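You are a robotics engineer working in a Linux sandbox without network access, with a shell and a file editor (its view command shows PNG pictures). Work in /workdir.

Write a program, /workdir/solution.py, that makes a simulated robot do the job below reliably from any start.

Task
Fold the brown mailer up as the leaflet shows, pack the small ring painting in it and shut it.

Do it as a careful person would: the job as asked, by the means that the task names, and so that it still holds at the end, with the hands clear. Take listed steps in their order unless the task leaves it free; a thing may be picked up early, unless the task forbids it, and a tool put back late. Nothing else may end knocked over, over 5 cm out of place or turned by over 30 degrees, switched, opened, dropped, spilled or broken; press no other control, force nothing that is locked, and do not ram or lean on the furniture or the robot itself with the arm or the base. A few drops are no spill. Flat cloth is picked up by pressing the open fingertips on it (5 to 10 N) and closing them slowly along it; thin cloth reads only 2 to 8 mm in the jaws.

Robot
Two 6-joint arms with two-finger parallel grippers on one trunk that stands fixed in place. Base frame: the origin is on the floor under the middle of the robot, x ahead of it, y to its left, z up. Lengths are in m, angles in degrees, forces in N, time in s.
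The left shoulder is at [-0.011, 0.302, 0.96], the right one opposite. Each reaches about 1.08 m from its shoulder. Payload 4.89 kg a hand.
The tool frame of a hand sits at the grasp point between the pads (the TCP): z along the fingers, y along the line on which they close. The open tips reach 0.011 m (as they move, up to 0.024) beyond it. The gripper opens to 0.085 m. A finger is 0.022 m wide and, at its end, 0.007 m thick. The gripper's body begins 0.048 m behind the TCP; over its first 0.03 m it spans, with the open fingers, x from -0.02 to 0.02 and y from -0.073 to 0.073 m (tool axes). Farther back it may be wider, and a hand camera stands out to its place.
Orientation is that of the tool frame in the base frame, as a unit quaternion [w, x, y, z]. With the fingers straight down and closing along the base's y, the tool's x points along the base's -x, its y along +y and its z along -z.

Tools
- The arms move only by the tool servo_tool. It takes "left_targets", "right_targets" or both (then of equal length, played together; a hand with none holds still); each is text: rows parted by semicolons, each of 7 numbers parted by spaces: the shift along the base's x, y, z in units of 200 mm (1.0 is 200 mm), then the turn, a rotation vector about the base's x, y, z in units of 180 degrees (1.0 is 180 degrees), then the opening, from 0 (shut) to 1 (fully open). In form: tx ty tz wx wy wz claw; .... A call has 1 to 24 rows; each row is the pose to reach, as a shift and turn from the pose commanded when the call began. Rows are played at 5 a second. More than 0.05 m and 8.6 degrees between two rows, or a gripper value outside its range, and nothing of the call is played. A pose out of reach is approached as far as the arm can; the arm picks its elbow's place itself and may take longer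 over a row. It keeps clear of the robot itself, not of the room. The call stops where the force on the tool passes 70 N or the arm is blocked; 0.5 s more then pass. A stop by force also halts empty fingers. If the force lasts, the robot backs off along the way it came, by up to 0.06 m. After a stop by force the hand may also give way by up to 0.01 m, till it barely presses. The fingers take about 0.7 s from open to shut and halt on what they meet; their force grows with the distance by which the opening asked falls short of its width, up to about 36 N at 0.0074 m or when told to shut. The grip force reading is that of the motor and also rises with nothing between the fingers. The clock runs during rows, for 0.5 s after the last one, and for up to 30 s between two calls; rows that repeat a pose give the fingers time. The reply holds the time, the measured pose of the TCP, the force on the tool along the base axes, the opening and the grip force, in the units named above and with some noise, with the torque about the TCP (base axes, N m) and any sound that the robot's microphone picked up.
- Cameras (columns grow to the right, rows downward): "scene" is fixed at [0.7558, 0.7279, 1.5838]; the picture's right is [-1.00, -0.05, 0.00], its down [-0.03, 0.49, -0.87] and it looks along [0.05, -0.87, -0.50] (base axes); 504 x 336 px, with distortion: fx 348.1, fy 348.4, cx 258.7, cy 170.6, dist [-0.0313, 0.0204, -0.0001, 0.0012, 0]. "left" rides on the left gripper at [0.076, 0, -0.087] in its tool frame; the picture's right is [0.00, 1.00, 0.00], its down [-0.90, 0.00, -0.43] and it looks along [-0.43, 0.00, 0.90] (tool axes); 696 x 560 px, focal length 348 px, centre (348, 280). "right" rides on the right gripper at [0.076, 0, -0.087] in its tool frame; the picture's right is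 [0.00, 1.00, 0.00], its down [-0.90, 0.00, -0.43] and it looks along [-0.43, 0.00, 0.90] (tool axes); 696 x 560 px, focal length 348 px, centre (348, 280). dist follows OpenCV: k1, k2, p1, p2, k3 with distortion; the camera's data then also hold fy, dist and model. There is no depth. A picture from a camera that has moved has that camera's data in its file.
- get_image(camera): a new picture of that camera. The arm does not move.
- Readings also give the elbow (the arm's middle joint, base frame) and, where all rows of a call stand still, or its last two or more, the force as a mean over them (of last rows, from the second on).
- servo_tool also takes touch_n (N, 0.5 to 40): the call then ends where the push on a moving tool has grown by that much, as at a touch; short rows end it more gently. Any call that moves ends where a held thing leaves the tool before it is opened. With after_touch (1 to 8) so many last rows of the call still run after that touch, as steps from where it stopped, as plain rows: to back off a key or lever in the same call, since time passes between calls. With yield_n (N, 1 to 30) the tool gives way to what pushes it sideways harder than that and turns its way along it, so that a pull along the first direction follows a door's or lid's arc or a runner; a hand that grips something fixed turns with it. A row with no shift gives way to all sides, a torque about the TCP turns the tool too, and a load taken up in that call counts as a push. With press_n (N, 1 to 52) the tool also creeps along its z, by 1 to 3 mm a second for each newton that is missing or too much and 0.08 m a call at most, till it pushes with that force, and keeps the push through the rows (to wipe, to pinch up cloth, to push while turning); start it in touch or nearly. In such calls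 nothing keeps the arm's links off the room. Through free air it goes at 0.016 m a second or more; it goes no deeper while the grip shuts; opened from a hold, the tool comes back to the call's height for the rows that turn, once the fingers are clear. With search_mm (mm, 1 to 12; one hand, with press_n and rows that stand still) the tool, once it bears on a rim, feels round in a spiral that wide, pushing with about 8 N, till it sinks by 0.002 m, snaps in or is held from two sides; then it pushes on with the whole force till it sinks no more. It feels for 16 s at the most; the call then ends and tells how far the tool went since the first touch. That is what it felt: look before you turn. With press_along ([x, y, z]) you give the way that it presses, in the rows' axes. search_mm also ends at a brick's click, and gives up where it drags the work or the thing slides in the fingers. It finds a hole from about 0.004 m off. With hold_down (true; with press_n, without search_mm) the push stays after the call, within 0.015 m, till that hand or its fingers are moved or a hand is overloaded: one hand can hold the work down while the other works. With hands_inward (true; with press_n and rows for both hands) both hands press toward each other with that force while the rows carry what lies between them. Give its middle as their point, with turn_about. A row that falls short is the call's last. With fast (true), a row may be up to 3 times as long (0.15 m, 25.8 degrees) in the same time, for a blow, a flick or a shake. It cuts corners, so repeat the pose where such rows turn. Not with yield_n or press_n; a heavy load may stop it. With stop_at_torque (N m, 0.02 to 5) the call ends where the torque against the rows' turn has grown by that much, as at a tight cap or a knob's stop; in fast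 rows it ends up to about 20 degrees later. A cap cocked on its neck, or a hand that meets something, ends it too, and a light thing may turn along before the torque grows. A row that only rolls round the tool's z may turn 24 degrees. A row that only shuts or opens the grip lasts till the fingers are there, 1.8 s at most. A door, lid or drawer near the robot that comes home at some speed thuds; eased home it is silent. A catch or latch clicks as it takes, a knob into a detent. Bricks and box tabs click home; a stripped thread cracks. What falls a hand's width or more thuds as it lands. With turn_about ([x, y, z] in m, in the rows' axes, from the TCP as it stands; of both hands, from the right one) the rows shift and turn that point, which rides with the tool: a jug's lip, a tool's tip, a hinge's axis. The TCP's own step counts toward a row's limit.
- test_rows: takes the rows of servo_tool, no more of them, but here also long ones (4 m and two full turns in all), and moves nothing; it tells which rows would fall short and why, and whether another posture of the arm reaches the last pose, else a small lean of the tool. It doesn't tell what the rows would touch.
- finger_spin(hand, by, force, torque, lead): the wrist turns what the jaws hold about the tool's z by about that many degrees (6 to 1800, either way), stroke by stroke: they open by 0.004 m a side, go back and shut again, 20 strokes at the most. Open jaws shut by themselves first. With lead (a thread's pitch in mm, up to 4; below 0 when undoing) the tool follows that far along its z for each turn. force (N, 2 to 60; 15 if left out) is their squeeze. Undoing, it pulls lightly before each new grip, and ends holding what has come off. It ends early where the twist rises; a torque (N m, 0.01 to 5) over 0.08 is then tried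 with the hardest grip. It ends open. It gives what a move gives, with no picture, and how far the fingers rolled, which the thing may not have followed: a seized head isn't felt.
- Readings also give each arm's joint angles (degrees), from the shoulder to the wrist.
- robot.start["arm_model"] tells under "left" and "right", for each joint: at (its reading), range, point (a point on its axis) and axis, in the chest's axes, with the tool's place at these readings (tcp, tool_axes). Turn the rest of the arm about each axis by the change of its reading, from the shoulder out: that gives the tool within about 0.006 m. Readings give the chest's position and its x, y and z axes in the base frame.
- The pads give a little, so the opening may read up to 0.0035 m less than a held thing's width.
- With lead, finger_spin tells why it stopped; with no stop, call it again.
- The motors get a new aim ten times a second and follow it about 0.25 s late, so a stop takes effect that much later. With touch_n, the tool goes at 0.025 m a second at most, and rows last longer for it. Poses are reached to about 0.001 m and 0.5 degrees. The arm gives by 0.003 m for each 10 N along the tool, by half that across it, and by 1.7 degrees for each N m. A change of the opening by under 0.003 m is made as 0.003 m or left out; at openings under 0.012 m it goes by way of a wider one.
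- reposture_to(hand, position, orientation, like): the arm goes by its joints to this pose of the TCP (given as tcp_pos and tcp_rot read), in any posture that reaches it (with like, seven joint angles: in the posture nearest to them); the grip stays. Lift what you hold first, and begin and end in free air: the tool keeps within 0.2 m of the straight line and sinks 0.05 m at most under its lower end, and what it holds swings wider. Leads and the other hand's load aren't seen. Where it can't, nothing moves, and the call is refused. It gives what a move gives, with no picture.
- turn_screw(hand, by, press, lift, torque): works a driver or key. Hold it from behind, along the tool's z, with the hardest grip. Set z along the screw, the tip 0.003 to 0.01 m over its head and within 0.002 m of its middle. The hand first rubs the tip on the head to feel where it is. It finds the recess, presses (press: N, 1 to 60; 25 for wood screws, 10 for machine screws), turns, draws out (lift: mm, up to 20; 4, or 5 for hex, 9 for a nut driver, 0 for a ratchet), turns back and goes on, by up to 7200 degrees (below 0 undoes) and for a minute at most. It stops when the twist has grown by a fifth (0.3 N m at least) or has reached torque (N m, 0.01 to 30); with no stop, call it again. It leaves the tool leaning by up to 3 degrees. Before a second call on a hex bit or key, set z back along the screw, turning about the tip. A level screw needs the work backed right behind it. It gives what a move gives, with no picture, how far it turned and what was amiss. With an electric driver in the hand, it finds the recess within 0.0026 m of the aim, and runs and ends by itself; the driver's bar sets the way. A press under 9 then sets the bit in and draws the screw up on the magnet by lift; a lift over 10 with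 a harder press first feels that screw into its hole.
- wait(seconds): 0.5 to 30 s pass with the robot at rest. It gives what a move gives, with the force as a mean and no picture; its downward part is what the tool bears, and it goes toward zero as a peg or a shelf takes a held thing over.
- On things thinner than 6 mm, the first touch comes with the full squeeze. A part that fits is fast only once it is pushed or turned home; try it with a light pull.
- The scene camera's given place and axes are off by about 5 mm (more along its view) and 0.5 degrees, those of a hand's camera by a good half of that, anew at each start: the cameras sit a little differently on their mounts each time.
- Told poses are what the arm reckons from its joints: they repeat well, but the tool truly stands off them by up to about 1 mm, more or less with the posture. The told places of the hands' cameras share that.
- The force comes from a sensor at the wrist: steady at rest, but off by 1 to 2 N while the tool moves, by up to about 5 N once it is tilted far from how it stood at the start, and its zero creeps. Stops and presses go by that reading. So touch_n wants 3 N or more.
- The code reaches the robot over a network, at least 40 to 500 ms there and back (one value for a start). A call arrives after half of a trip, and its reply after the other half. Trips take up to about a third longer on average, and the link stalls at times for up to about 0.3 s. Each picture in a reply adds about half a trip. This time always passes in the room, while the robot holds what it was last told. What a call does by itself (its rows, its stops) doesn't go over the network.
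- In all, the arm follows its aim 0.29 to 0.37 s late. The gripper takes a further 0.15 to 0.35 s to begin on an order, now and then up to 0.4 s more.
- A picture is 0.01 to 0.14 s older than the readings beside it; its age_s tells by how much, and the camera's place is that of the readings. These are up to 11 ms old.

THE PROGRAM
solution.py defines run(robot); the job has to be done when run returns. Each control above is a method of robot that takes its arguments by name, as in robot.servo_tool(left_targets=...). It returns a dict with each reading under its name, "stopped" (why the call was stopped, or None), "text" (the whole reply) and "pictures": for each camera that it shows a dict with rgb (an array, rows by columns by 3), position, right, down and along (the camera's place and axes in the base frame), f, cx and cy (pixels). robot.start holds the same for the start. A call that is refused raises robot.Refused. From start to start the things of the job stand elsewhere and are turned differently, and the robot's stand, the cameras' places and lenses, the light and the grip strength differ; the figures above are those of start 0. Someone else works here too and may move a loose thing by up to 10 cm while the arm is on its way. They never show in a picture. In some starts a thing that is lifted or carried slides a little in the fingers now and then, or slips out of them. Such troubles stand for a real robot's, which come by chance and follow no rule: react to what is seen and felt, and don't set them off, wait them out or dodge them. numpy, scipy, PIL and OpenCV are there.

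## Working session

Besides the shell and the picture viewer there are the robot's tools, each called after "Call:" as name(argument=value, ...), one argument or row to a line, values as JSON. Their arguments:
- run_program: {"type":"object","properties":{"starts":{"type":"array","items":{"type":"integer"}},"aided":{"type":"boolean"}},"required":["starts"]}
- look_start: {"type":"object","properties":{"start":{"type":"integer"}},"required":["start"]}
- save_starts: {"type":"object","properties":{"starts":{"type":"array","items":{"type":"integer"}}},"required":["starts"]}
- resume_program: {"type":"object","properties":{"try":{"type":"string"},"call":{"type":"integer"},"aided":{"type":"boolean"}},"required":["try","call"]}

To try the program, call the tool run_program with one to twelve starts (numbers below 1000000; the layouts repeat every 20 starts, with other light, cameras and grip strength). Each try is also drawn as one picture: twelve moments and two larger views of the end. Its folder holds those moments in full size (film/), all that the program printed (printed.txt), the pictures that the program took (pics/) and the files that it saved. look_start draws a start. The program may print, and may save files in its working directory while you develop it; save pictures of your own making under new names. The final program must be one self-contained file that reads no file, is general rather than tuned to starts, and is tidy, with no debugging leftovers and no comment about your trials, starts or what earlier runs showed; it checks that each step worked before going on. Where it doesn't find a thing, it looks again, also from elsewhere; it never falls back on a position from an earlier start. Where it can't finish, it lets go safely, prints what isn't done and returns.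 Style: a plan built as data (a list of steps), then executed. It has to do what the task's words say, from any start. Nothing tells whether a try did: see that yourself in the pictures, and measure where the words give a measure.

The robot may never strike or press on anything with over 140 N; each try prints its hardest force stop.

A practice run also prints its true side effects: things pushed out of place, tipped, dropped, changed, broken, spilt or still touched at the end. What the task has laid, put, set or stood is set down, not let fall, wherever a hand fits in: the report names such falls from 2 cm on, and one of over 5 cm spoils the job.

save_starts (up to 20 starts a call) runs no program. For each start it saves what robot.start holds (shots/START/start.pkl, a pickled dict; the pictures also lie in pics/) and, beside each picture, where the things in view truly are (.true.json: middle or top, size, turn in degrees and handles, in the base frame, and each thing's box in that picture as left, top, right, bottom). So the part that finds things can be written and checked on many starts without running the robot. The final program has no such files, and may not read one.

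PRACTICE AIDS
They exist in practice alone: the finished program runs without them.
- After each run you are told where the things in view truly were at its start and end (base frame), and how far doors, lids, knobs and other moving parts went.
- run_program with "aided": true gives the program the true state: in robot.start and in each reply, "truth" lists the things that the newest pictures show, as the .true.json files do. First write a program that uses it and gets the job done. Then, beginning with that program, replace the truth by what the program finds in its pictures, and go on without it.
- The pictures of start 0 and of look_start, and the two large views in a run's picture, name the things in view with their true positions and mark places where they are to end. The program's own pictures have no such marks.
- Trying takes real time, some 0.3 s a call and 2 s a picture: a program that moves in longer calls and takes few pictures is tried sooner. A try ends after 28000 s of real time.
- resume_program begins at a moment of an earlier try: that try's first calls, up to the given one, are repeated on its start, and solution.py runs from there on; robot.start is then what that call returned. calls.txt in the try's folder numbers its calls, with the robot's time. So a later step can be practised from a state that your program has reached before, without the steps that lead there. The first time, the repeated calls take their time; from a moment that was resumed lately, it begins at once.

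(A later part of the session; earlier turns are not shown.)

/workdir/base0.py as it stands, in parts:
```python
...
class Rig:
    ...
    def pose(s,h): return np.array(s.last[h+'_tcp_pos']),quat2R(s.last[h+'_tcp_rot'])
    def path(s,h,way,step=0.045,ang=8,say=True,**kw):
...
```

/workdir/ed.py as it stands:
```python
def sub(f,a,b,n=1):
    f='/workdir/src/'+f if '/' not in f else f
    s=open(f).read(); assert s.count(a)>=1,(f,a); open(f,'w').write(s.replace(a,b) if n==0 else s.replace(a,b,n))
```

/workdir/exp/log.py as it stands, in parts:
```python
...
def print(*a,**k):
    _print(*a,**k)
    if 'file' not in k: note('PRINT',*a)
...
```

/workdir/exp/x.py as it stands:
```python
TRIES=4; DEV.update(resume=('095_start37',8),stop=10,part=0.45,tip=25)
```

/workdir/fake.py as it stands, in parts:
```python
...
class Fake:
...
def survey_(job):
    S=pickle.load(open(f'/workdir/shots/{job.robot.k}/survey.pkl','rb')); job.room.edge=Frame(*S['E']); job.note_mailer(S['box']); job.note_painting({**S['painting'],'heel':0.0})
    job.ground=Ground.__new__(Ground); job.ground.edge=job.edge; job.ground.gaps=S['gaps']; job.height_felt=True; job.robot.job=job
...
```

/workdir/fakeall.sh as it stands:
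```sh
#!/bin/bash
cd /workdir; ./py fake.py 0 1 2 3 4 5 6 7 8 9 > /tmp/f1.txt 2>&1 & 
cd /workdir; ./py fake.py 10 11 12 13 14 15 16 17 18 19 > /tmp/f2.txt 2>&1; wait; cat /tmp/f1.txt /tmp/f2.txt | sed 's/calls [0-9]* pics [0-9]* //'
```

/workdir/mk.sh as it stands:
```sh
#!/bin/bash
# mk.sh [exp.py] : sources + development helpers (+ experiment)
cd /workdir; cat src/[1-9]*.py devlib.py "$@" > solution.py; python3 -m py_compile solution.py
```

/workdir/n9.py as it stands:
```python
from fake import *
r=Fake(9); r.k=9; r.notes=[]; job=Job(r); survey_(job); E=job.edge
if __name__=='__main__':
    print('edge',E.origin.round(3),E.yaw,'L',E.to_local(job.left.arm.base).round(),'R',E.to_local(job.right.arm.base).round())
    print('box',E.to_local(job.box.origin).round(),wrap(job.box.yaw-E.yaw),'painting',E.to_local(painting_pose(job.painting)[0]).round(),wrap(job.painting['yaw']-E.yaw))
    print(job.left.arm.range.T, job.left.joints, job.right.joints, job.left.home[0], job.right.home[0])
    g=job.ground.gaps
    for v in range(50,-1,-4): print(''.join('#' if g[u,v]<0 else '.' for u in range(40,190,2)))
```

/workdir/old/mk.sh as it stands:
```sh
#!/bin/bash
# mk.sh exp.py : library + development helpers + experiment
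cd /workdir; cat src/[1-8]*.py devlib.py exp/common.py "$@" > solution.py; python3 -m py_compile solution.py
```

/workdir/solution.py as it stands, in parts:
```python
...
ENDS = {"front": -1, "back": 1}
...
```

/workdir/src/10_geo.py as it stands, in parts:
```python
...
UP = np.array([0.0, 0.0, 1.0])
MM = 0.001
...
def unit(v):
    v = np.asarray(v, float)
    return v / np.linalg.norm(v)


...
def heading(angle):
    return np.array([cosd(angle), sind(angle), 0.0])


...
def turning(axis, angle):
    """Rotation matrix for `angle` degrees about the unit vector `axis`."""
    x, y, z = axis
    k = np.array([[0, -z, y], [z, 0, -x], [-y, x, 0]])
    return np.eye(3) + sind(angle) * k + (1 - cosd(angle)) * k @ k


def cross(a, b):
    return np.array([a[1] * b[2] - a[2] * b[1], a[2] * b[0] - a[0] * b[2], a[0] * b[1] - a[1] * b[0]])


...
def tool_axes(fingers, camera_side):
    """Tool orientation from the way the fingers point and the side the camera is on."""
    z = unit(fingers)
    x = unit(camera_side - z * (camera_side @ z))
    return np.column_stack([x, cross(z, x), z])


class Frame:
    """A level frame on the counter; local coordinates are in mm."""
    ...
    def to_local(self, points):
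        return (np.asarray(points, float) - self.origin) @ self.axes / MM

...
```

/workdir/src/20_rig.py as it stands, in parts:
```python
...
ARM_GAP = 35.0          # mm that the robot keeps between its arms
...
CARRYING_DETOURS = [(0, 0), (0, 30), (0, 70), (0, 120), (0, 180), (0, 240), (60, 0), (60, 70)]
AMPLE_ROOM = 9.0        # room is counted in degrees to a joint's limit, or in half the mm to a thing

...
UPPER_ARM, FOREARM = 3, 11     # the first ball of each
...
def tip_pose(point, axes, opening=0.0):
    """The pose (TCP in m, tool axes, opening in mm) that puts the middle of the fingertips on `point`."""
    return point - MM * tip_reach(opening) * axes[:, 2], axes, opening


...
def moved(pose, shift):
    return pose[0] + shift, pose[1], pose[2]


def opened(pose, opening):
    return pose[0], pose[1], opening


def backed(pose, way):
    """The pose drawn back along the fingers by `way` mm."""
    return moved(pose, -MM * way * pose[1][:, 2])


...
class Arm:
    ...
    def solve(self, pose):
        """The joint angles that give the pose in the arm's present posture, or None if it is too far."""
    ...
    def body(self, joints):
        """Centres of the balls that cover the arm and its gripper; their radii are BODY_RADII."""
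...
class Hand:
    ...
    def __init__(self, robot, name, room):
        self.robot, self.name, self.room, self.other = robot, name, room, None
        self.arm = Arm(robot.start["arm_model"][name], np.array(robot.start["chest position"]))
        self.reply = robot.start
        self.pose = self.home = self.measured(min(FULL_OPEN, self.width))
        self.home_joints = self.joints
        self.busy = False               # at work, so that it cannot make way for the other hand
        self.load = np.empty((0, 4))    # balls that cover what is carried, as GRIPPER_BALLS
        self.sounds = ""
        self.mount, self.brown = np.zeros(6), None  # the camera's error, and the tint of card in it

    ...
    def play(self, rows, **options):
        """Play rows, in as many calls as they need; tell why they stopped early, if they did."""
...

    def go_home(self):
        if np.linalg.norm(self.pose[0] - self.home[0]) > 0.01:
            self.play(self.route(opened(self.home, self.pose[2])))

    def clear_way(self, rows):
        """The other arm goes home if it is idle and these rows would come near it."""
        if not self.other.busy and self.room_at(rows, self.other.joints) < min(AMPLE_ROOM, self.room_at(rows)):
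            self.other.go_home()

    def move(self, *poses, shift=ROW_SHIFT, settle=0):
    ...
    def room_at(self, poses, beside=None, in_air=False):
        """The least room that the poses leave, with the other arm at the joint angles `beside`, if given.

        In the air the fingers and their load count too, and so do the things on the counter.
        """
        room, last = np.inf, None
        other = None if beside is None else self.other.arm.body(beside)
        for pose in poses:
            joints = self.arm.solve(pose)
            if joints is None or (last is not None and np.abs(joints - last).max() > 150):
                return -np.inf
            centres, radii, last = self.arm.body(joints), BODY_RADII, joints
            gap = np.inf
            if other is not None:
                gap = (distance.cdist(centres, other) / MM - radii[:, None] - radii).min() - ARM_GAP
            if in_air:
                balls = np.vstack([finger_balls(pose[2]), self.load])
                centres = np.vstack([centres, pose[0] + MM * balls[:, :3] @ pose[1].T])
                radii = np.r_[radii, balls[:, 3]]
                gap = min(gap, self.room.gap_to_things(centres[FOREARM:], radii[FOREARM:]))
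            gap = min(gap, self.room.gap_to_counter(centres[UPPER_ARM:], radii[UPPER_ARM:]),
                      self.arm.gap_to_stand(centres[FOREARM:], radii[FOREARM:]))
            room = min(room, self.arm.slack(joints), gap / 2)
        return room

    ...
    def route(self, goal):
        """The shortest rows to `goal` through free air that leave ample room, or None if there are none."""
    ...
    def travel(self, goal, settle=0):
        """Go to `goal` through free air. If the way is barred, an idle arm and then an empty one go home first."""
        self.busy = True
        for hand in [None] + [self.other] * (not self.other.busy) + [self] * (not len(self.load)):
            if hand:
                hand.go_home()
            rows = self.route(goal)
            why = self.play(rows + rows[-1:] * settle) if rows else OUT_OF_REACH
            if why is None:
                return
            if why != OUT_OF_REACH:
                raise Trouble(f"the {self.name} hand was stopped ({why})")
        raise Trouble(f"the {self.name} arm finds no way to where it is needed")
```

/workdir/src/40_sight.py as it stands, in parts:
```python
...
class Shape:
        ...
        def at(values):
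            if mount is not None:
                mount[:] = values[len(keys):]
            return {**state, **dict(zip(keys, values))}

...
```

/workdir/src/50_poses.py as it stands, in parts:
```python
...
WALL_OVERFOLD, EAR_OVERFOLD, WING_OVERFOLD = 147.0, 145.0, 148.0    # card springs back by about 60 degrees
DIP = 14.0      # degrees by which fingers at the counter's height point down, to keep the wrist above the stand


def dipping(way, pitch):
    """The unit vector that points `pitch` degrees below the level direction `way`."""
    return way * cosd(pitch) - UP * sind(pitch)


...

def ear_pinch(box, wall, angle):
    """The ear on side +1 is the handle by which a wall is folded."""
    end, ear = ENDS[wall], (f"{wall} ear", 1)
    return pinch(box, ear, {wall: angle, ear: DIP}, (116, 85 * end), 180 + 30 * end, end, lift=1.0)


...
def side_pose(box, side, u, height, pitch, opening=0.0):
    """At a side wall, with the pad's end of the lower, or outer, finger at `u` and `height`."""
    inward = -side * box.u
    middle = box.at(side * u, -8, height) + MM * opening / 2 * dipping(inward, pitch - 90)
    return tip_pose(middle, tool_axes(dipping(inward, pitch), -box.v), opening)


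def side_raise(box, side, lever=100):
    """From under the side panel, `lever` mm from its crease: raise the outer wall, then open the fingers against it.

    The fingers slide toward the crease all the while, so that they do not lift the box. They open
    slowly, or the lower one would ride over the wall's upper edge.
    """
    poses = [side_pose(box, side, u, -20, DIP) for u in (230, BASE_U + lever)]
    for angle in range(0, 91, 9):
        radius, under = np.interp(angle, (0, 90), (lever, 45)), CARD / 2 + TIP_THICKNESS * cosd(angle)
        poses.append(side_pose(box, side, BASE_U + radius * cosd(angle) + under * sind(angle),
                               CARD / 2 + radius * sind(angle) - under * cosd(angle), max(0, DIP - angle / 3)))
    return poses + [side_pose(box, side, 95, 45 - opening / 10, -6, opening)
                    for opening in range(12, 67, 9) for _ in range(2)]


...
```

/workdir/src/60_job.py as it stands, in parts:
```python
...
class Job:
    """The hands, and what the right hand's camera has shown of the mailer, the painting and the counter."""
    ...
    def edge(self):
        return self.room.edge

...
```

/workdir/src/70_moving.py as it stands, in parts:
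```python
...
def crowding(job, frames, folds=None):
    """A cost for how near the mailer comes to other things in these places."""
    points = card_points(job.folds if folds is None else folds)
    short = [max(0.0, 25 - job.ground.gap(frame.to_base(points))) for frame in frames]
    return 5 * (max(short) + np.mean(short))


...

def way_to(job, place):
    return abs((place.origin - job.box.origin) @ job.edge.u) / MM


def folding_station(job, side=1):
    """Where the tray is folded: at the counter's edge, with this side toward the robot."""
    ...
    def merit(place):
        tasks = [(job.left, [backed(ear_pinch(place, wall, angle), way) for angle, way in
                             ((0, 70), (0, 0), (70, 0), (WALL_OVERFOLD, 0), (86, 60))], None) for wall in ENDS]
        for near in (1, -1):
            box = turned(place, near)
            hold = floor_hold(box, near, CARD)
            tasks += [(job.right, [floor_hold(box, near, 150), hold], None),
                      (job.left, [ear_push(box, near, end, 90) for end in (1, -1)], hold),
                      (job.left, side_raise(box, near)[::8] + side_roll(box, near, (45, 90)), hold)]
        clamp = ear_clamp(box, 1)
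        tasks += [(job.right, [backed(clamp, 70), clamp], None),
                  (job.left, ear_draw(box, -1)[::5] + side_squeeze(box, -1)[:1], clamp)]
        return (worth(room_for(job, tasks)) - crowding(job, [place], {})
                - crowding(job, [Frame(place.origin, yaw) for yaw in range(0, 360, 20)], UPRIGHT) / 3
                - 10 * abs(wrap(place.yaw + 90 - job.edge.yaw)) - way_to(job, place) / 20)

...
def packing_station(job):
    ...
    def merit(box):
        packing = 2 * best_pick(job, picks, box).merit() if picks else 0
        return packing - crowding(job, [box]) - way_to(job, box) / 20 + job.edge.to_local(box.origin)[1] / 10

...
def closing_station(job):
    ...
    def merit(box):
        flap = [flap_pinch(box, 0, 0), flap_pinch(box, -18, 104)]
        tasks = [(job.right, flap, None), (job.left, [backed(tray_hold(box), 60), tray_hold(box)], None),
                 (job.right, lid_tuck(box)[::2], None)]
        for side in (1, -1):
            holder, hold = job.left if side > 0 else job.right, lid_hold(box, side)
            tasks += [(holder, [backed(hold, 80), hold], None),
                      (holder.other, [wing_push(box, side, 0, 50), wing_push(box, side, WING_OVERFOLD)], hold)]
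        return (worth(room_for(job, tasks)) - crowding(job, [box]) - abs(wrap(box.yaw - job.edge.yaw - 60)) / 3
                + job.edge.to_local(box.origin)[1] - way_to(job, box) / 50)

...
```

```bash
cd /workdir && cat > /tmp/e.py <<'EOF'
import sys; sys.path.insert(0,'/workdir')
from ed import sub
P='src/50_poses.py'
sub(P,"{wall: angle, ear: DIP}","{wall: angle, ear: dip(angle)}")
sub(P,"side_pose(box, side, u, -20, DIP) for u","side_pose(box, side, u, -20, dip(0)) for u")
sub(P,"max(0, DIP - angle / 3)))","dip(angle)))")
sub(P,"""DIP = 14.0      # degrees by which fingers at the counter's height point down, to keep the wrist above the stand
""","")
sub(P,"""def ear_pinch(box, wall, angle):""",'''def dip(angle):
    """While the card that they raise is still low, the fingers point down a little: the wrist then clears the stand."""
    return max(0.0, 14 - angle / 4)


def ear_pinch(box, wall, angle):''')
M='src/70_moving.py'
sub(M,'''def way_to(job, place):
    return abs((place.origin - job.box.origin) @ job.edge.u) / MM
''','''def shift_to(job, place):
    return (place.origin - job.box.origin) @ job.edge.u / MM
''')
sub(M,"- way_to(job, place) / 20","- abs(shift_to(job, place)) / 20")
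sub(M,"return packing - crowding(job, [box]) - way_to(job, box) / 20 + job.edge.to_local(box.origin)[1] / 10","return packing - crowding(job, [box]) + (job.edge.to_local(box.origin)[1] - abs(shift_to(job, box) - 60)) / 10")
sub(M,"- way_to(job, box) / 50","- abs(shift_to(job, box)) / 50")
R='src/20_rig.py'
sub(R,'''    def go_home(self):
        if np.linalg.norm(self.pose[0] - self.home[0]) > 0.01:
            self.play(self.route(opened(self.home, self.pose[2])))

    def clear_way(self, rows):
        """The other arm goes home if it is idle and these rows would come near it."""
        if not self.other.busy and self.room_at(rows, self.other.joints) < min(AMPLE_ROOM, self.room_at(rows)):
            self.other.go_home()
''','''    def go_home(self, aside=0):
        """Go to where the hand began, or `aside` mm farther from the other arm."""
        goal = moved(opened(self.home, self.pose[2]), MM * aside * unit(self.arm.base - self.other.arm.base))
        if np.linalg.norm(self.pose[0] - goal[0]) > 0.01:
            self.play(self.route(goal))

    def clear_way(self, rows):
        """The other arm makes way if it is idle and these rows would come near it."""
        for aside, need in zip(MAKING_WAY, (AMPLE_ROOM, 2)):
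            if not self.other.busy and self.room_at(rows, self.other.joints) < min(need, self.room_at(rows)):
                self.other.go_home(aside)
''')
sub(R,'''        for hand in [None] + [self.other] * (not self.other.busy) + [self] * (not len(self.load)):
            if hand:
                hand.go_home()
''','''        remedies = [(self.other, aside) for aside in MAKING_WAY if not self.other.busy]
        for hand, aside in [(None, 0)] + remedies + [(self, 0)] * (not len(self.load)):
            if hand:
                hand.go_home(aside)
''')
sub(R,"""AMPLE_ROOM = 9.0 ""","""MAKING_WAY = (0, 250)   # mm aside from its home that an idle hand goes, at first and if that is not enough
AMPLE_ROOM = 9.0 """)
EOF
python3 /tmp/e.py; WHY=1 ./py fake.py 9 0
```

```text
9 t=108 calls 68 pics 18 cpu 22 (516,21,33)g34 (476,21,33)g72 (516,21,33)g34 (476,21,33)g72 (516,21,33)g34 (476,21,33)g72 (516,21,33)g34 (476,21,33)g72 | FAIL 2 fold the front wall up: the mailer does not get to where it is needed
0 t=585 calls 249 pics 40 cpu 11 (-51,70,-90)g93 (-51,69,90)g67 (-51,69,-90)g143 (8,99,0)g140 Pr60/62 room 9 (98,69,60)g156 | 7:THING -12; 8:THING 38; 12:arms 18 slack 22 counter 38; cam [-220.  127.  335.]
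```

```bash
cd /workdir && cat > s9d.py <<'EOF'
from s9 import *
def P(u,v,way,cam,pitch=0):
    d=heading(E.yaw+90+way); return tip_pose(E.at(u,v,2),tool_axes(dipping(d,pitch),cam*heading(E.yaw+180+way)))
ways=range(-60,61,10)
if __name__=='__main__':
  print(list(ways))
  for h in (job.left,job.right):
   for cam in (1,-1):
    for u in (250,350,450,550,650):
      print(h.name[0],cam,u,' '.join('%3.0f'%max(-99,min(15,h.room_at([backed(P(u,-40,w,cam),80),P(u,-40,w,cam)]))) for w in ways),'|',' '.join('%3.0f'%max(-99,min(15,h.room_at([P(u,-40,w,cam)]))) for w in ways),'|',' '.join('%3.0f'%max(-99,min(15,h.room_at([backed(P(u,-40,w,cam,8),60),P(u,-40,w,cam,8)]))) for w in ways))
  print(job.stations, E.to_local(folding_station(job).origin), folding_station(job).yaw-E.yaw)
EOF
./py s9d.py
```

```text
[-60, -50, -40, -30, -20, -10, 0, 10, 20, 30, 40, 50, 60]
l 1 250 -99 -99  -7  -9  -6 -10 -99  -7   1  -1 -99  -8   2 |  -2  -9  -7  -5  -6 -10  -5   1   8   9  -2  -8   2 | -99   3  -8 -99 -99  -9   2   9  13   4  -2  -2   4
l 1 350  -9 -99 -99 -99 -99  -7  -9  -6   2  -8 -99  -1   8 |   1  -3  -5  -5  -2   2   8  14  12   1 -10  -1   8 |   9   4  -4  -4   1   9   9  10   8  -1  -2   2  10
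l 1 450  -3  -8  -8  -5   1  -6  -9  -6  -2 -99  -5   5  13 |   6   5   5   7  10  15  15  15   5  -5  -5   5  13 |   9  10   8  10  15  11   9  11   3  -2  -1   6  15
l 1 550   6   4   5   9   1  -6  -8  -6  -6 -99  -0 -99 -99 |   6  15  15  15  15  15  15  12   0 -10  -0   9 -99 |   9  15  15  15  15  11  10   8  -0  -2   2  10 -99
l 1 650   6  15  15  14   2  -6  -8  -5  -9 -99 -99 -99 -99 |   6  15  15  15  15  15  15   7  -3  -6 -99 -99 -99 |   9  15  15  15  15  12  11   5  -2  -1 -99 -99 -99
l -1 250 -99 -99  -7  -9  -6 -10 -99  -7   1  -1 -99  -8   2 |  -2  -9  -7  -5  -6 -10  -5   1   8   9  -2  -8   2 |  -2   3  -8 -99 -99  -9   2   9  13   4  -2  -2   4
l -1 350  -9 -99 -99 -99 -99  -7  -9  -6   2  -8 -99  -1   6 |   1  -3  -5  -5  -2   2   8  14  12   1 -10  -1   6 |   9   4  -4  -4   1   9   9  10   8  -1 -99   2   9
l -1 450  -3  -8  -8  -5   1  -6  -9  -6  -2 -99  -5   5   6 |   8   5   5   7  10  15  15  15   5  -5  -5   5   6 |  15  10   8  10  15  11   9  11   3 -99  -1   6   9
l -1 550   6   4   5   9   1  -6  -8  -6  -6 -99  -0 -99 -99 |  15  15  15  15  15  15  15  12   0 -10  -0   9 -99 |  15  15  15  15  15  11  10   8  -0 -99   2  10 -99
l -1 650  15  15  15  14   2  -6  -8  -5  -9 -99 -99 -99 -99 |  15  15  15  15  15  15  15   7  -3  -6 -99 -99 -99 |  15  15  15  15  15  12  11   5  -2  -1 -99 -99 -99
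r 1 250 -99 -99 -99  -9  -7  -7  -9  -7   1  14  11   9  10 | -99 -99   1  -9  -1  10  15  15  15  15  15  15  15 | -99 -99   3  -2  -1   7   9  11  15  15  15  15  15
r 1 350 -99   6  -3 -99  -4  -7  -9  -6   2   2  -2  -2   1 |   6   6  -3  -7   4  15  15  15  15  12  10  10  12 |   9   8   0 -99   2  11   9  11  15  15  13  14  15
r 1 450   6   1  -8  -9   1  -6  -9  -6  -7 -99 -99 -99  -6 |   6   1  -8  -1  10  15  13   8   3   0  -1   1   4 |   9   4  -2  -1   6  10   9  11   8   3   2   6  15
r 1 550   4  -5 -99  -3   2  -6  -8 -99 -99 -10 -99 -99  -9 |   4  -5  -5   6  13   7   1  -5  -9 -10 -10  -6  -1 |   6  -1 -99   2  13  10   9  -1  -9 -99  -7   8   0
r 1 650  -4 -99  -6   5  -2 -99  -8  -6 -21 -21 -12 -99 -99 |  -4  -7   4   8   1  -6  -8  -2   0  -1  -6  -8 -10 |   0 -99   1  10  14   3 -10 -99 -99 -99   3  -2  -2
r -1 250 -99 -99 -99  -9  -7  -7  -9  -7   1  14  11   9   6 | -99 -99   1  -9  -1  10  15  15  15  15  15  15   6 | -99 -99   3  -2  -1   7   9  11  15  15  15  15   8
r -1 350 -99   6  -3 -99  -4  -7  -9  -6   2   2  -2  -2   1 |  15   6  -3  -7   4  15  15  15  15  12  10  10   6 |  15   8   0  -2   2  11   9  11  15  15  13  14   8
r -1 450  10   1  -8  -9   1  -6  -9  -6  -7 -99 -99 -99  -6 |  10   1  -8  -1  10  15  13   8   3   0  -1   1   4 |  11   4  -2  -1   6  10   9  11   8   3   2   6   8
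r -1 550   4  -5 -99  -3   1  -6  -8 -99 -99 -10 -99 -99  -9 |   4  -5  -5   6  13   7   1  -5  -9 -10 -10  -6  -1 |   6  -1  -2   2  13  10   9  -1  -9 -99  -7   8   0
r -1 650  -4 -99  -6   5  -2 -99  -8  -6 -21 -21 -12 -99 -99 |  -4  -7   4   8   1  -6  -8  -2   0  -1  -6  -8 -10 |   0  -1   1  10  14   3 -10 -99 -99 -99   3 -99 -99
{'folding': <lib.Frame object at 0x7f7cff80d160>} [447.0927  70.       0.    ] -90.0
```

```bash
cd /workdir && cat > /tmp/e.py <<'EOF'
import sys; sys.path.insert(0,'/workdir')
from ed import sub
R='src/20_rig.py'
sub(R,'''    """The pose drawn back along the fingers by `way` mm."""
    return moved(pose, -MM * way * pose[1][:, 2])
''','''    """The pose drawn back along the fingers by `way` mm. Level fingers also dip, so that the wrist clears the stand."""
    place, axes, opening = pose
    if abs(axes[2, 2]) < 0.1:
        axes = turning(unit(cross(UP, axes[:, 2])), way / 8) @ axes
    return place - MM * way * axes[:, 2], axes, opening
''')
EOF
python3 /tmp/e.py; WHY=1 ./py fake.py 9
```

```text
9 t=654 calls 292 pics 54 cpu 15 (431,12,0)g119 (427,18,-28)g108 (429,37,-55)g48 (437,56,-76)g30 (446,26,-41)g54 (444,63,-83)g23 (447,69,-90)g16 (447,69,90)g173 (447,69,-6)g90 (447,69,-90)g226 (507,139,0)g101 Pl40/68 room 9 (627,49,30)g38 | 3:arms 70 slack 2 counter 98; 7:THING 4; 8:THING 81; 9:THING 9; 12:arms 19 slack 29 counter 84; cam [-220.  127.  335.]
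```

```bash
cd /workdir && ./fakeall.sh | sed 's/; 12:arms [12][0-9] slack [0-9]* counter [0-9]*//; s/; cam.*//; s/7:THING -\?[0-9]*; //; s/; 9:THING \(9\|10\)//'; echo TRIES=3 > exp/x.py; ./mk.sh exp/log.py exp/x.py
```

```text
0 t=586 cpu 10 (-51,70,-90)g93 (-51,69,90)g67 (-51,69,-90)g143 (8,99,0)g140 Pr60/62 room 9 (98,69,60)g156 | 8:THING 38
1 t=603 cpu 12 (64,63,-83)g116 (65,69,-90)g126 (65,70,90)g83 (65,70,-90)g177 (125,140,0)g178 Pr30/50 room 9 (125,69,60)g224 | 8:THING 35
2 t=600 cpu 11 (15,44,-63)g118 (26,70,-90)g149 (26,70,90)g124 (26,70,-90)g218 (86,139,-30)g200 Pl50/56 room 9 (86,69,60)g264 | 8:THING 80
3 t=80 cpu 2 (92,49,-69)g85 (100,70,-90)g74 | FAIL 3 fold the back wall up: the left arm finds no way to where it is needed
4 t=615 cpu 14 (67,13,13)g155 (52,37,-55)g86 (65,70,-90)g62 (65,70,90)g182 (65,70,-90)g268 (165,140,-30)g101 Pr40/50 room 9 (165,69,60)g141 | 8:THING 43
5 t=600 cpu 13 (57,49,-69)g107 (42,70,-90)g123 (42,70,90)g79 (42,70,-90)g176 (102,140,0)g188 Pr30/50 room 9 (102,70,60)g206 | 8:THING 32
6 t=606 cpu 15 (-7,19,-29)g68 (-2,69,-90)g26 (-2,69,90)g114 (-2,69,-90)g210 (57,140,-30)g107 Pr30/50 room 9 (87,70,60)g116 | 8:THING 30
7 t=604 cpu 16 (2,56,-76)g111 (10,70,-90)g114 (10,70,90)g87 (10,70,-90)g183 (70,139,0)g198 Pr40/50 room 9 (100,69,60)g203 | 8:THING 81
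8 t=585 cpu 11 (-62,70,-90)g87 (-62,70,90)g75 (-62,70,-90)g168 (-2,140,-30)g167 Pl60/50 room 9 (87,70,60)g117 | 8:THING 80
9 t=654 cpu 18 (431,12,0)g119 (427,18,-28)g108 (429,37,-55)g48 (437,56,-76)g30 (446,26,-41)g54 (444,63,-83)g23 (447,69,-90)g16 (447,69,90)g173 (447,69,-6)g90 (447,69,-90)g226 (507,139,0)g101 Pl40/68 room 9 (627,49,30)g38 | 3:arms 70 slack 2 counter 98; 8:THING 81
10 t=576 cpu 11 (68,69,90)g195 (68,69,-90)g265 (128,139,-30)g136 Pr40/50 room 9 (158,69,75)g160 | 8:THING 30
11 t=604 cpu 12 (53,69,-90)g73 (53,69,90)g191 (53,69,-90)g278 (33,99,-30)g221 Pl50/50 room 9 (93,70,60)g211 | 8:THING 80
12 t=601 cpu 12 (70,49,-69)g63 (71,70,-90)g53 (71,69,90)g79 (71,69,-90)g173 (131,139,0)g136 Pr40/56 room 9 (131,69,60)g173 | 8:THING 81
13 t=605 cpu 8 (-67,70,-90)g94 (-67,70,90)g108 (-67,70,-90)g187 (-7,139,-30)g173 Pl70/85 room 6 (82,69,60)g124 | 8:THING 78
14 t=596 cpu 15 (64,50,-69)g116 (74,70,-90)g100 (74,70,90)g122 (74,70,-90)g216 (134,139,0)g183 Pr40/50 room 9 (134,70,60)g219 | 8:THING 81
15 t=69 cpu 2 (88,69,-90)g86 | FAIL 3 fold the back wall up: the left arm finds no way to where it is needed
16 t=88 cpu 3 (74,49,-69)g100 (84,70,-90)g89 | FAIL 3 fold the back wall up: the left arm finds no way to where it is needed
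17 t=581 cpu 12 (-52,69,-90)g126 (-52,69,90)g114 (-52,69,-90)g209 (47,140,-30)g167 Pr40/50 room 9 (77,70,60)g176 | 8:THING 44
18 t=581 cpu 12 (75,69,-90)g99 (75,69,90)g102 (75,69,-90)g197 (135,140,-30)g179 Pr40/50 room 9 (135,69,60)g218 | 8:THING 32
19 t=91 cpu 3 (83,14,-15)g104 (82,49,-69)g142 (93,70,-90)g184 | FAIL 3 fold the back wall up: the left arm finds no way to where it is needed
```

```bash
cd /workdir && WHY=1 ./py fake.py 15; cat > s15.py <<'EOF'
from fake import *
r=Fake(15); r.k=15; r.notes=[]; job=Job(r); survey_(job); E=job.edge
for u in (-60,-20,20,60,100):
    b=Frame(E.at(u,70),E.yaw-90); h=job.left
    for w in ENDS:
        print(u,w,[h.arm.solve(backed(ear_pinch(b,w,a),k)).round().astype(int).tolist()[3:] for a,k in ((0,70),(0,0),(20,0),(40,0),(70,0),(147,0),(86,60))])
EOF
./py s15.py
```

```text
  0 [  -9. -253.  263.] [31. 10. 75. 85. 90. 31.] slack 73 self 320 (19, 8) counter 370 stand 501 air 73
  1 [ 220. -124.   29.] [ 66.  52.  93. 216. 141. -82.] slack 29 self 12 (21, 2) counter 163 stand 39 air 19
  0 [527. 162. 327.] [-55. -13.  88.  74.  90. -55.] slack 76 self 319 (7, 29) counter 197 stand 521 air 76
15 t=69 calls 31 pics 6 cpu 2 (88,69,-90)g86 | FAIL 3 fold the back wall up: the left arm finds no way to where it is needed
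-60 front [[198, 19, 57], [205, 24, 68], [200, 31, 45], [198, 39, 26], [197, 54, 0], [224, 102, -57], [199, 62, -13]]
-60 back [[228, 126, -88], [225, 122, -89], [219, 115, -68], [214, 108, -48], [207, 93, -21], [215, 40, 41], [204, 80, -10]]
-20 front [[205, 21, 63], [209, 26, 71], [204, 34, 49], [202, 41, 29], [199, 57, 2], [224, 106, -56], [201, 66, -10]]
-20 back [[225, 131, -87], [223, 126, -88], [217, 119, -67], [213, 112, -46], [206, 96, -19], [217, 44, 43], [204, 84, -8]]
20 front [[211, 24, 68], [214, 29, 75], [208, 37, 52], [205, 44, 31], [201, 60, 5], [223, 110, -55], [202, 69, -8]]
20 back [[222, 134, -85], [220, 130, -87], [215, 123, -65], [211, 115, -44], [205, 100, -17], [219, 47, 45], [204, 88, -6]]
60 front [[217, 27, 72], [217, 32, 77], [211, 40, 55], [208, 47, 34], [203, 63, 7], [222, 114, -53], [203, 73, -5]]
60 back [[219, 138, -83], [217, 134, -85], [212, 126, -63], [209, 119, -43], [203, 104, -15], [221, 51, 47], [203, 92, -3]]
100 front [[221, 30, 75], [220, 36, 80], [214, 43, 57], [210, 51, 36], [204, 67, 9], [220, 118, -52], [204, 77, -3]]
100 back [[215, 142, -81], [214, 137, -84], [209, 130, -61], [206, 122, -41], [202, 107, -13], [221, 55, 49], [202, 96, -1]]
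```

```bash
cd /workdir && cat > /tmp/e.py <<'EOF'
import sys; sys.path.insert(0,'/workdir')
from ed import sub
R='src/20_rig.py'
sub(R,'''        """The least room that the poses leave, with the other arm at the joint angles `beside`, if given.
''','''        """The least room that the poses leave beside the other arm at these joint angles, or else beside its foot.
''')
sub(R,'''        other = None if beside is None else self.other.arm.body(beside)
''','''        other = self.other.foot if beside is None else self.other.arm.body(beside)
''')
sub(R,'''            gap = np.inf
            if other is not None:
                gap = (distance.cdist(centres, other) / MM - radii[:, None] - radii).min() - ARM_GAP
''','''            gap = (distance.cdist(centres, other) / MM - radii[:, None] - radii[:len(other)]).min() - ARM_GAP
''')
sub(R,'''        self.home_joints = self.joints
''','''        self.home_joints, self.foot = self.joints, self.arm.body(self.joints)[:UPPER_ARM]
''')
EOF
python3 /tmp/e.py; ./fakeall.sh | sed 's/; 12:arms [12][0-9] slack [0-9]* counter [0-9]*//; s/; cam.*//; s/7:THING -\?[0-9]*; //; s/; 9:THING \(9\|10\)//; s/cpu [0-9]* //'
```

```text
0 t=586 (-51,70,-90)g93 (-51,69,90)g67 (-51,69,-90)g143 (8,99,0)g140 Pr60/62 room 9 (98,69,60)g156 | 8:THING 38
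1 t=603 (46,63,-83)g98 (45,70,-90)g106 (45,70,90)g63 (45,70,-90)g157 (105,140,0)g159 Pr30/50 room 9 (105,70,60)g208 | 8:THING 34
2 t=600 (15,44,-63)g118 (26,70,-90)g149 (26,70,90)g124 (26,70,-90)g218 (86,139,-30)g200 Pl50/56 room 9 (86,69,60)g264 | 8:THING 80
3 t=596 (49,49,-69)g127 (40,70,-90)g134 (40,70,90)g117 (40,70,-90)g213 (100,139,-30)g214 Pl50/50 room 9 (100,70,60)g244 | 8:THING 80
4 t=615 (58,13,13)g153 (36,37,-55)g102 (45,70,-90)g81 (45,70,90)g162 (45,70,-90)g258 (145,140,-30)g120 Pr40/50 room 9 (145,69,60)g161 | 8:THING 30
5 t=600 (57,49,-69)g107 (42,70,-90)g123 (42,70,90)g79 (42,70,-90)g176 (102,140,0)g188 Pr30/50 room 9 (102,70,60)g206 | 8:THING 32
6 t=606 (-7,19,-29)g68 (-2,69,-90)g26 (-2,69,90)g114 (-2,69,-90)g210 (57,140,-30)g107 Pr30/50 room 9 (87,70,60)g116 | 8:THING 30
7 t=604 (2,56,-76)g111 (10,70,-90)g114 (10,70,90)g87 (10,70,-90)g183 (70,139,0)g198 Pr40/50 room 9 (100,69,60)g203 | 8:THING 81
8 t=585 (-62,70,-90)g87 (-62,70,90)g75 (-62,70,-90)g168 (-2,140,-30)g167 Pl60/50 room 9 (87,70,60)g117 | 8:THING 80
9 t=654 (431,12,0)g119 (427,18,-28)g108 (429,37,-55)g48 (437,56,-76)g30 (446,26,-41)g54 (444,63,-83)g23 (447,69,-90)g16 (447,69,90)g173 (447,69,-6)g90 (447,69,-90)g226 (507,139,0)g101 Pl40/68 room 9 (627,49,30)g38 | 3:arms 70 slack 2 counter 98; 8:THING 81
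10 t=594 (28,70,-90)g96 (28,70,90)g155 (28,70,-90)g250 (128,140,-30)g136 Pr40/50 room 9 (158,70,75)g160 | 8:THING 30
11 t=602 (33,70,-90)g92 (33,69,90)g171 (33,69,-90)g258 (13,139,-30)g196 Pl50/50 room 9 (103,70,60)g201 | 8:THING 80
12 t=598 (55,49,-69)g75 (51,70,-90)g73 (51,70,90)g59 (51,70,-90)g153 (111,139,0)g151 Pr40/56 room 9 (111,69,60)g192 | 8:THING 81
13 t=605 (-67,70,-90)g94 (-67,70,90)g108 (-67,70,-90)g187 (-7,139,-30)g173 Pl70/85 room 6 (82,69,60)g124 | 8:THING 78
14 t=598 (33,50,-69)g93 (34,70,-90)g125 (34,69,90)g82 (34,69,-90)g176 (94,139,0)g173 Pr40/50 room 9 (94,70,60)g223 | 8:THING 81
15 t=587 (48,70,-90)g126 (48,70,90)g92 (48,70,-90)g179 (108,140,-30)g194 Pr30/56 room 9 (108,69,60)g240 | 8:THING 34
16 t=616 (43,49,-69)g130 (44,69,-90)g129 (44,70,90)g151 (44,70,-90)g226 (64,140,-30)g157 Pl60/50 room 9 (94,69,60)g256 | 8:THING 80
17 t=581 (-52,69,-90)g126 (-52,69,90)g114 (-52,69,-90)g209 (47,140,-30)g167 Pr40/50 room 9 (77,70,60)g176 | 8:THING 44
18 t=584 (35,69,-90)g106 (35,69,90)g62 (35,69,-90)g157 (95,139,-30)g168 Pr30/50 room 9 (95,69,60)g195 | 8:THING 36
19 t=612 (55,14,-15)g76 (32,63,-83)g113 (33,69,-90)g124 (33,70,90)g81 (33,70,-90)g175 (93,140,0)g179 Pr40/50 room 9 (93,70,60)g222 | 8:THING 81
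```

```bash
cd /workdir && echo TRIES=3 > exp/x.py; ./mk.sh exp/log.py exp/x.py
```

```text
(no output)
```

Call:
run_program(
  starts=[29,21,33,50],
  aided=true,
)

```text
start 29: the program ran to its end; ended at 68 s after 38 calls; force stops 0; side effects: none; picture: runs/099_start29/film.png
truly, at the start (base frame, m): brown mailer middle [0.745, -0.001, 0.913], turned -56.0 degrees; small ring painting middle [0.812, 0.344, 0.967], turned -177.0 degrees; brown mailer inside top [0.748, 0.001, 0.914], turned -56.0 degrees; brown mailer left inner wall middle [0.646, 0.148, 0.913], turned to 0.0 degrees (shut 90.0, open 0.0); brown mailer left wall top middle [0.662, 0.123, 0.913], turned to -0.0 degrees (shut 90.0, open 0.0); brown mailer left outer wall middle [0.678, 0.098, 0.913], turned to -0.0 degrees (shut 90.0, open 0.0); brown mailer left back ear middle [0.752, 0.144, 0.913], turned to -0.0 degrees (shut 90.0, open 0.0); brown mailer left front ear middle [0.608, 0.048, 0.913], turned to -0.0 degrees (shut 90.0, open 0.0); picture holder middle [0.812, 0.344, 0.928], turned -177.0 degrees; brown mailer left lid wing middle [0.835, 0.181, 0.913], turned to 0.0 degrees (shut 90.0, open 0.0); brown mailer back wall middle [0.818, 0.048, 0.913], turned to -0.1 degrees (shut 90.0, open 0.0); brown mailer front wall middle [0.672, -0.05, 0.913], turned to -0.0 degrees (shut 90.0, open 0.0)
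truly, at the end (base frame, m): brown mailer middle [0.609, 0.009, 0.913], turned -57.0 degrees; small ring painting middle [0.812, 0.344, 0.967], turned -177.0 degrees; brown mailer inside top [0.613, 0.011, 0.914], turned -57.0 degrees; brown mailer left front ear middle [0.472, 0.058, 0.913], turned to 0.1 degrees (shut 90.0, open 0.0); brown mailer front wall middle [0.536, -0.04, 0.913], turned to 0.1 degrees (shut 90.0, open 0.0); brown mailer left outer wall middle [0.543, 0.109, 0.913], turned to 0.0 degrees (shut 90.0, open 0.0); brown mailer left wall top middle [0.527, 0.134, 0.913], turned to -0.0 degrees (shut 90.0, open 0.0); brown mailer left inner wall middle [0.51, 0.158, 0.913], turned to -0.0 degrees (shut 90.0, open 0.0); brown mailer right front ear middle [0.601, -0.137, 0.913], turned to 0.1 degrees (shut 90.0, open 0.0); brown mailer left back ear middle [0.617, 0.154, 0.913], turned to 0.1 degrees (shut 90.0, open 0.0); brown mailer back wall middle [0.683, 0.057, 0.913], turned to -0.0 degrees (shut 90.0, open 0.0); brown mailer right outer wall middle [0.675, -0.091, 0.913], turned to 0.0 degrees (shut 90.0, open 0.0); brown mailer right wall top middle [0.692, -0.116, 0.913], turned to -0.0 degrees (shut 90.0, open 0.0); brown mailer right back ear middle [0.746, -0.041, 0.913], turned to 0.1 degrees (shut 90.0, open 0.0); brown mailer lid middle [0.755, 0.105, 0.913], turned to 0.0 degrees (shut 90.0, open 0.0); brown mailer left lid wing middle [0.7, 0.19, 0.913], turned to 0.0 degrees (shut 90.0, open 0.0)
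truly, parts that move: brown mailer left inner wall turns from 90 (shut) to 0 (open) degrees: 0 at the start, 0 to 0 on the way, -0 at the end; brown mailer left wall top turns from 90 (shut) to 0 (open) degrees: -0 at the start, -0 to -0 on the way, -0 at the end; brown mailer left outer wall turns from 90 (shut) to 0 (open) degrees: -0 at the start, -0 to -0 on the way, 0 at the end; brown mailer left back ear turns from 90 (shut) to 0 (open) degrees: -0 at the start, -0 to 0.1 on the way, 0.1 at the end; brown mailer left front ear turns from 90 (shut) to 0 (open) degrees: -0 at the start, -0 to 0.1 on the way, 0.1 at the end; brown mailer left lid wing turns from 90 (shut) to 0 (open) degrees: 0 at the start, 0 to 0 on the way, 0 at the end; brown mailer back wall turns from 90 (shut) to 0 (open) degrees: -0.1 at the start, -0.1 to -0 on the way, -0 at the end; brown mailer front wall turns from 90 (shut) to 0 (open) degrees: -0 at the start, -0 to 0.1 on the way, 0.1 at the end
fold the front wall up: the left hand met something on its way
fold the front wall up: the left hand met something on its way
fold the front wall up: the left hand met something on its way
Not done: fold the front wall up; fold the back wall up; fold the first two ears in; fold the other two ears in; roll the first side wall over and lock it; roll the other side wall over and lock it; stand the painting in the box; lay the painting flat; fold one wing of the lid in; fold the other wing in; fold the flap; shut the lid

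start 21: the program ran to its end; ended at 80 s after 41 calls; force stops 0; side effects: none; picture: runs/099_start21/film.png
truly, at the start (base frame, m): brown mailer middle [0.75, -0.334, 0.913], turned -161.0 degrees; small ring painting middle [0.91, -0.099, 0.967], turned -101.0 degrees; brown mailer inside top [0.752, -0.338, 0.914], turned -161.0 degrees; brown mailer right inner wall middle [0.581, -0.394, 0.913], turned to 0.0 degrees (shut 90.0, open 0.0); brown mailer right wall top middle [0.609, -0.384, 0.913], turned to -0.0 degrees (shut 90.0, open 0.0); brown mailer right outer wall middle [0.637, -0.374, 0.913], turned to -0.0 degrees (shut 90.0, open 0.0); brown mailer right back ear middle [0.669, -0.455, 0.913], turned to -0.0 degrees (shut 90.0, open 0.0); brown mailer right front ear middle [0.611, -0.291, 0.913], turned to -0.0 degrees (shut 90.0, open 0.0); brown mailer right lid wing middle [0.713, -0.534, 0.913], turned to 0.0 degrees (shut 90.0, open 0.0); brown mailer back wall middle [0.779, -0.418, 0.913], turned to -0.1 degrees (shut 90.0, open 0.0); brown mailer front wall middle [0.721, -0.252, 0.913], turned to -0.0 degrees (shut 90.0, open 0.0); brown mailer lid middle [0.808, -0.499, 0.913], turned to 0.0 degrees (shut 90.0, open 0.0); brown mailer tuck flap middle [0.835, -0.577, 0.912], turned to 0.0 degrees (shut 90.0, open 0.0); brown mailer left outer wall middle [0.864, -0.295, 0.913], turned to -0.0 degrees (shut 90.0, open 0.0); brown mailer left back ear middle [0.89, -0.378, 0.913], turned to -0.0 degrees (shut 90.0, open 0.0); brown mailer left front ear middle [0.832, -0.214, 0.913], turned to -0.0 degrees (shut 90.0, open 0.0)
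truly, at the end (base frame, m): brown mailer middle [0.612, -0.235, 0.913], turned -161.0 degrees; small ring painting middle [0.91, -0.099, 0.967], turned -101.0 degrees; brown mailer inside top [0.613, -0.239, 0.914], turned -161.0 degrees; brown mailer right front ear middle [0.472, -0.192, 0.913], turned to 0.0 degrees (shut 90.0, open 0.0); brown mailer right inner wall middle [0.443, -0.294, 0.913], turned to -0.0 degrees (shut 90.0, open 0.0); brown mailer right wall top middle [0.47, -0.285, 0.913], turned to -0.0 degrees (shut 90.0, open 0.0); brown mailer right outer wall middle [0.498, -0.275, 0.913], turned to 0.0 degrees (shut 90.0, open 0.0); brown mailer front wall middle [0.583, -0.152, 0.913], turned to 0.1 degrees (shut 90.0, open 0.0); brown mailer right back ear middle [0.53, -0.356, 0.913], turned to 0.1 degrees (shut 90.0, open 0.0); brown mailer back wall middle [0.641, -0.318, 0.913], turned to -0.0 degrees (shut 90.0, open 0.0); brown mailer left outer wall middle [0.725, -0.195, 0.913], turned to 0.1 degrees (shut 90.0, open 0.0); brown mailer left back ear middle [0.751, -0.278, 0.913], turned to 0.1 degrees (shut 90.0, open 0.0); brown mailer left front ear middle [0.693, -0.114, 0.913], turned to 0.0 degrees (shut 90.0, open 0.0); brown mailer lid middle [0.669, -0.399, 0.913], turned to -0.0 degrees (shut 90.0, open 0.0); brown mailer left wall top middle [0.753, -0.185, 0.913], turned to -0.0 degrees (shut 90.0, open 0.0); brown mailer right lid wing middle [0.574, -0.435, 0.913], turned to 0.0 degrees (shut 90.0, open 0.0)
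truly, parts that move: brown mailer right inner wall turns from 90 (shut) to 0 (open) degrees: 0 at the start, 0 to 0 on the way, -0 at the end; brown mailer right wall top turns from 90 (shut) to 0 (open) degrees: -0 at the start, -0 to -0 on the way, -0 at the end; brown mailer right outer wall turns from 90 (shut) to 0 (open) degrees: -0 at the start, -0 to -0 on the way, 0 at the end; brown mailer right back ear turns from 90 (shut) to 0 (open) degrees: -0 at the start, -0 to 0.1 on the way, 0.1 at the end; brown mailer right front ear turns from 90 (shut) to 0 (open) degrees: -0 at the start, -0 to -0 on the way, 0 at the end; brown mailer right lid wing turns from 90 (shut) to 0 (open) degrees: 0 at the start, 0 to 0 on the way, 0 at the end; brown mailer back wall turns from 90 (shut) to 0 (open) degrees: -0.1 at the start, -0.1 to -0 on the way, -0 at the end; brown mailer front wall turns from 90 (shut) to 0 (open) degrees: -0 at the start, -0 to 0.1 on the way, 0.1 at the end
fold the front wall up: the left hand met something on its way
fold the front wall up: the left hand met something on its way
fold the front wall up: the left hand met something on its way
Not done: fold the front wall up; fold the back wall up; fold the first two ears in; fold the other two ears in; roll the first side wall over and lock it; roll the other side wall over and lock it; stand the painting in the box; lay the painting flat; fold one wing of the lid in; fold the other wing in; fold the flap; shut the lid

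start 33: the program ran to its end; ended at 738 s after 319 calls; force stops 0; side effects: none; picture: runs/099_start33/film.png
truly, at the start (base frame, m): brown mailer middle [0.849, -0.273, 0.913], turned 97.0 degrees; small ring painting middle [1.049, -0.051, 0.967], turned 98.0 degrees; brown mailer inside top [0.845, -0.273, 0.914], turned 97.0 degrees; brown mailer tuck flap middle [0.594, -0.306, 0.912], turned to 0.0 degrees (shut 90.0, open 0.0); brown mailer lid middle [0.676, -0.296, 0.913], turned to 0.0 degrees (shut 90.0, open 0.0); brown mailer right lid wing middle [0.661, -0.195, 0.913], turned to 0.0 degrees (shut 90.0, open 0.0); brown mailer left lid wing middle [0.687, -0.396, 0.913], turned to 0.0 degrees (shut 90.0, open 0.0); brown mailer back wall middle [0.761, -0.284, 0.913], turned to -0.1 degrees (shut 90.0, open 0.0); brown mailer right back ear middle [0.748, -0.168, 0.913], turned to -0.0 degrees (shut 90.0, open 0.0); brown mailer left back ear middle [0.778, -0.4, 0.913], turned to -0.0 degrees (shut 90.0, open 0.0)
truly, at the end (base frame, m): brown mailer middle [0.633, -0.277, 0.912], turned -75.0 degrees; small ring painting middle [0.641, -0.274, 0.922], turned -76.0 degrees; brown mailer inside top [0.637, -0.276, 0.914], turned -75.0 degrees; brown mailer left wall top middle [0.61, -0.189, 0.965], turned to 90.7 degrees (shut 90.0, open 0.0); brown mailer left outer wall middle [0.609, -0.186, 0.939], turned to 89.5 degrees (shut 90.0, open 0.0); brown mailer left lid wing middle [0.611, -0.197, 0.944], turned to 88.8 degrees (shut 90.0, open 0.0); brown mailer left back ear middle [0.642, -0.181, 0.937], turned to 89.5 degrees (shut 90.0, open 0.0); brown mailer front wall middle [0.573, -0.293, 0.939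], turned to 89.1 degrees (shut 90.0, open 0.0); brown mailer tuck flap middle [0.576, -0.292, 0.938], turned to 88.7 degrees (shut 90.0, open 0.0); brown mailer lid middle [0.633, -0.277, 0.963], turned to 90.9 degrees (shut 90.0, open 0.0); brown mailer back wall middle [0.692, -0.261, 0.939], turned to 91.3 degrees (shut 90.0, open 0.0); brown mailer right lid wing middle [0.653, -0.356, 0.944], turned to 88.8 degrees (shut 90.0, open 0.0); brown mailer right wall top middle [0.656, -0.364, 0.966], turned to 88.2 degrees (shut 90.0, open 0.0); brown mailer right front ear middle [0.622, -0.373, 0.938], turned to 89.5 degrees (shut 90.0, open 0.0); brown mailer right inner wall middle [0.655, -0.36, 0.94], turned to 91.0 degrees (shut 90.0, open 0.0); brown mailer right outer wall middle [0.657, -0.367, 0.939], turned to 89.5 degrees (shut 90.0, open 0.0)
truly, parts that move: brown mailer tuck flap turns from 90 (shut) to 0 (open) degrees: 0 at the start, -0.4 to 124.9 on the way, 88.7 at the end; brown mailer lid turns from 90 (shut) to 0 (open) degrees: 0 at the start, -11.6 to 90.9 on the way, 90.9 at the end; brown mailer right lid wing turns from 90 (shut) to 0 (open) degrees: 0 at the start, 0 to 142.9 on the way, 88.8 at the end; brown mailer left lid wing turns from 90 (shut) to 0 (open) degrees: 0 at the start, 0 to 139.3 on the way, 88.8 at the end; brown mailer back wall turns from 90 (shut) to 0 (open) degrees: -0.1 at the start, -0.1 to 141.5 on the way, 91.3 at the end; brown mailer right back ear turns from 90 (shut) to 0 (open) degrees: -0 at the start, -8.9 to 139.2 on the way, 89.5 at the end; brown mailer left back ear turns from 90 (shut) to 0 (open) degrees: -0 at the start, -11.7 to 139.6 on the way, 89.5 at the end; brown mailer left outer wall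 turns from 90 (shut) to 0 (open) degrees: -0 at the start, -2 to 90.5 on the way, 89.5 at the end
The mailer is folded, packed and shut.

start 50: the program ran to its end; ended at 724 s after 322 calls; force stops 0; side effects: none; picture: runs/099_start50/film.png
truly, at the start (base frame, m): brown mailer middle [0.827, -0.442, 0.913], turned 135.0 degrees; small ring painting middle [1.006, -0.042, 0.967], turned -121.0 degrees; brown mailer inside top [0.824, -0.445, 0.914], turned 135.0 degrees; brown mailer right lid wing middle [0.631, -0.496, 0.913], turned to 0.0 degrees (shut 90.0, open 0.0); brown mailer tuck flap middle [0.646, -0.625, 0.912], turned to 0.0 degrees (shut 90.0, open 0.0); brown mailer lid middle [0.704, -0.566, 0.913], turned to 0.0 degrees (shut 90.0, open 0.0); grey wiping cloth middle [0.483, -0.763, 0.912], its own corners [[0.277, -0.78, 0.912], [0.491, -0.963, 0.912], [0.679, -0.75, 0.912], [0.465, -0.567, 0.912]], 100% lying open; brown mailer right back ear middle [0.683, -0.421, 0.913], turned to -0.0 degrees (shut 90.0, open 0.0); brown mailer back wall middle [0.765, -0.505, 0.913], turned to -0.1 degrees (shut 90.0, open 0.0); brown mailer left lid wing middle [0.775, -0.639, 0.913], turned to 0.0 degrees (shut 90.0, open 0.0); brown mailer right inner wall middle [0.7, -0.316, 0.913], turned to 0.0 degrees (shut 90.0, open 0.0); brown mailer right wall top middle [0.721, -0.337, 0.913], turned to -0.0 degrees (shut 90.0, open 0.0); brown mailer right outer wall middle [0.742, -0.358, 0.913], turned to -0.0 degrees (shut 90.0, open 0.0)
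truly, at the end (base frame, m): brown mailer left wall top middle [0.574, -0.286, 0.965], turned to 93.9 degrees (shut 90.0, open 0.0); brown mailer left outer wall middle [0.573, -0.283, 0.939], turned to 89.5 degrees (shut 90.0, open 0.0); brown mailer left lid wing middle [0.578, -0.293, 0.944], turned to 88.8 degrees (shut 90.0, open 0.0); brown mailer left inner wall middle [0.576, -0.289, 0.939], turned to 85.3 degrees (shut 90.0, open 0.0); brown mailer front wall middle [0.566, -0.395, 0.939], turned to 89.1 degrees (shut 90.0, open 0.0); brown mailer lid middle [0.62, -0.364, 0.963], turned to 90.9 degrees (shut 90.0, open 0.0); brown mailer back wall middle [0.672, -0.333, 0.939], turned to 91.4 degrees (shut 90.0, open 0.0); brown mailer right wall top middle [0.665, -0.442, 0.965], turned to 93.1 degrees (shut 90.0, open 0.0); brown mailer right inner wall middle [0.663, -0.439, 0.939], turned to 86.1 degrees (shut 90.0, open 0.0); brown mailer right outer wall middle [0.666, -0.445, 0.939], turned to 89.5 degrees (shut 90.0, open 0.0); side cupboard drawer middle [0.67, -0.513, 0.753], slid to 0.0 (shut 0.0, open 0.4)
truly, parts that move: brown mailer right lid wing turns from 90 (shut) to 0 (open) degrees: 0 at the start, 0 to 138.5 on the way, 88.8 at the end; brown mailer tuck flap turns from 90 (shut) to 0 (open) degrees: 0 at the start, -0.7 to 122.2 on the way, 88.7 at the end; brown mailer lid turns from 90 (shut) to 0 (open) degrees: 0 at the start, -10.2 to 90.9 on the way, 90.9 at the end; brown mailer right back ear turns from 90 (shut) to 0 (open) degrees: -0 at the start, -6.8 to 140.5 on the way, 89.6 at the end; brown mailer back wall turns from 90 (shut) to 0 (open) degrees: -0.1 at the start, -0.1 to 140.6 on the way, 91.4 at the end;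 brown mailer left lid wing turns from 90 (shut) to 0 (open) degrees: 0 at the start, -0.2 to 147 on the way, 88.8 at the end; brown mailer right inner wall turns from 90 (shut) to 0 (open) degrees: 0 at the start, -0.6 to 108.3 on the way, 86.1 at the end; brown mailer right wall top turns from 90 (shut) to 0 (open) degrees: -0 at the start, -0.8 to 99.5 on the way, 93.1 at the end
The mailer is folded, packed and shut.
```

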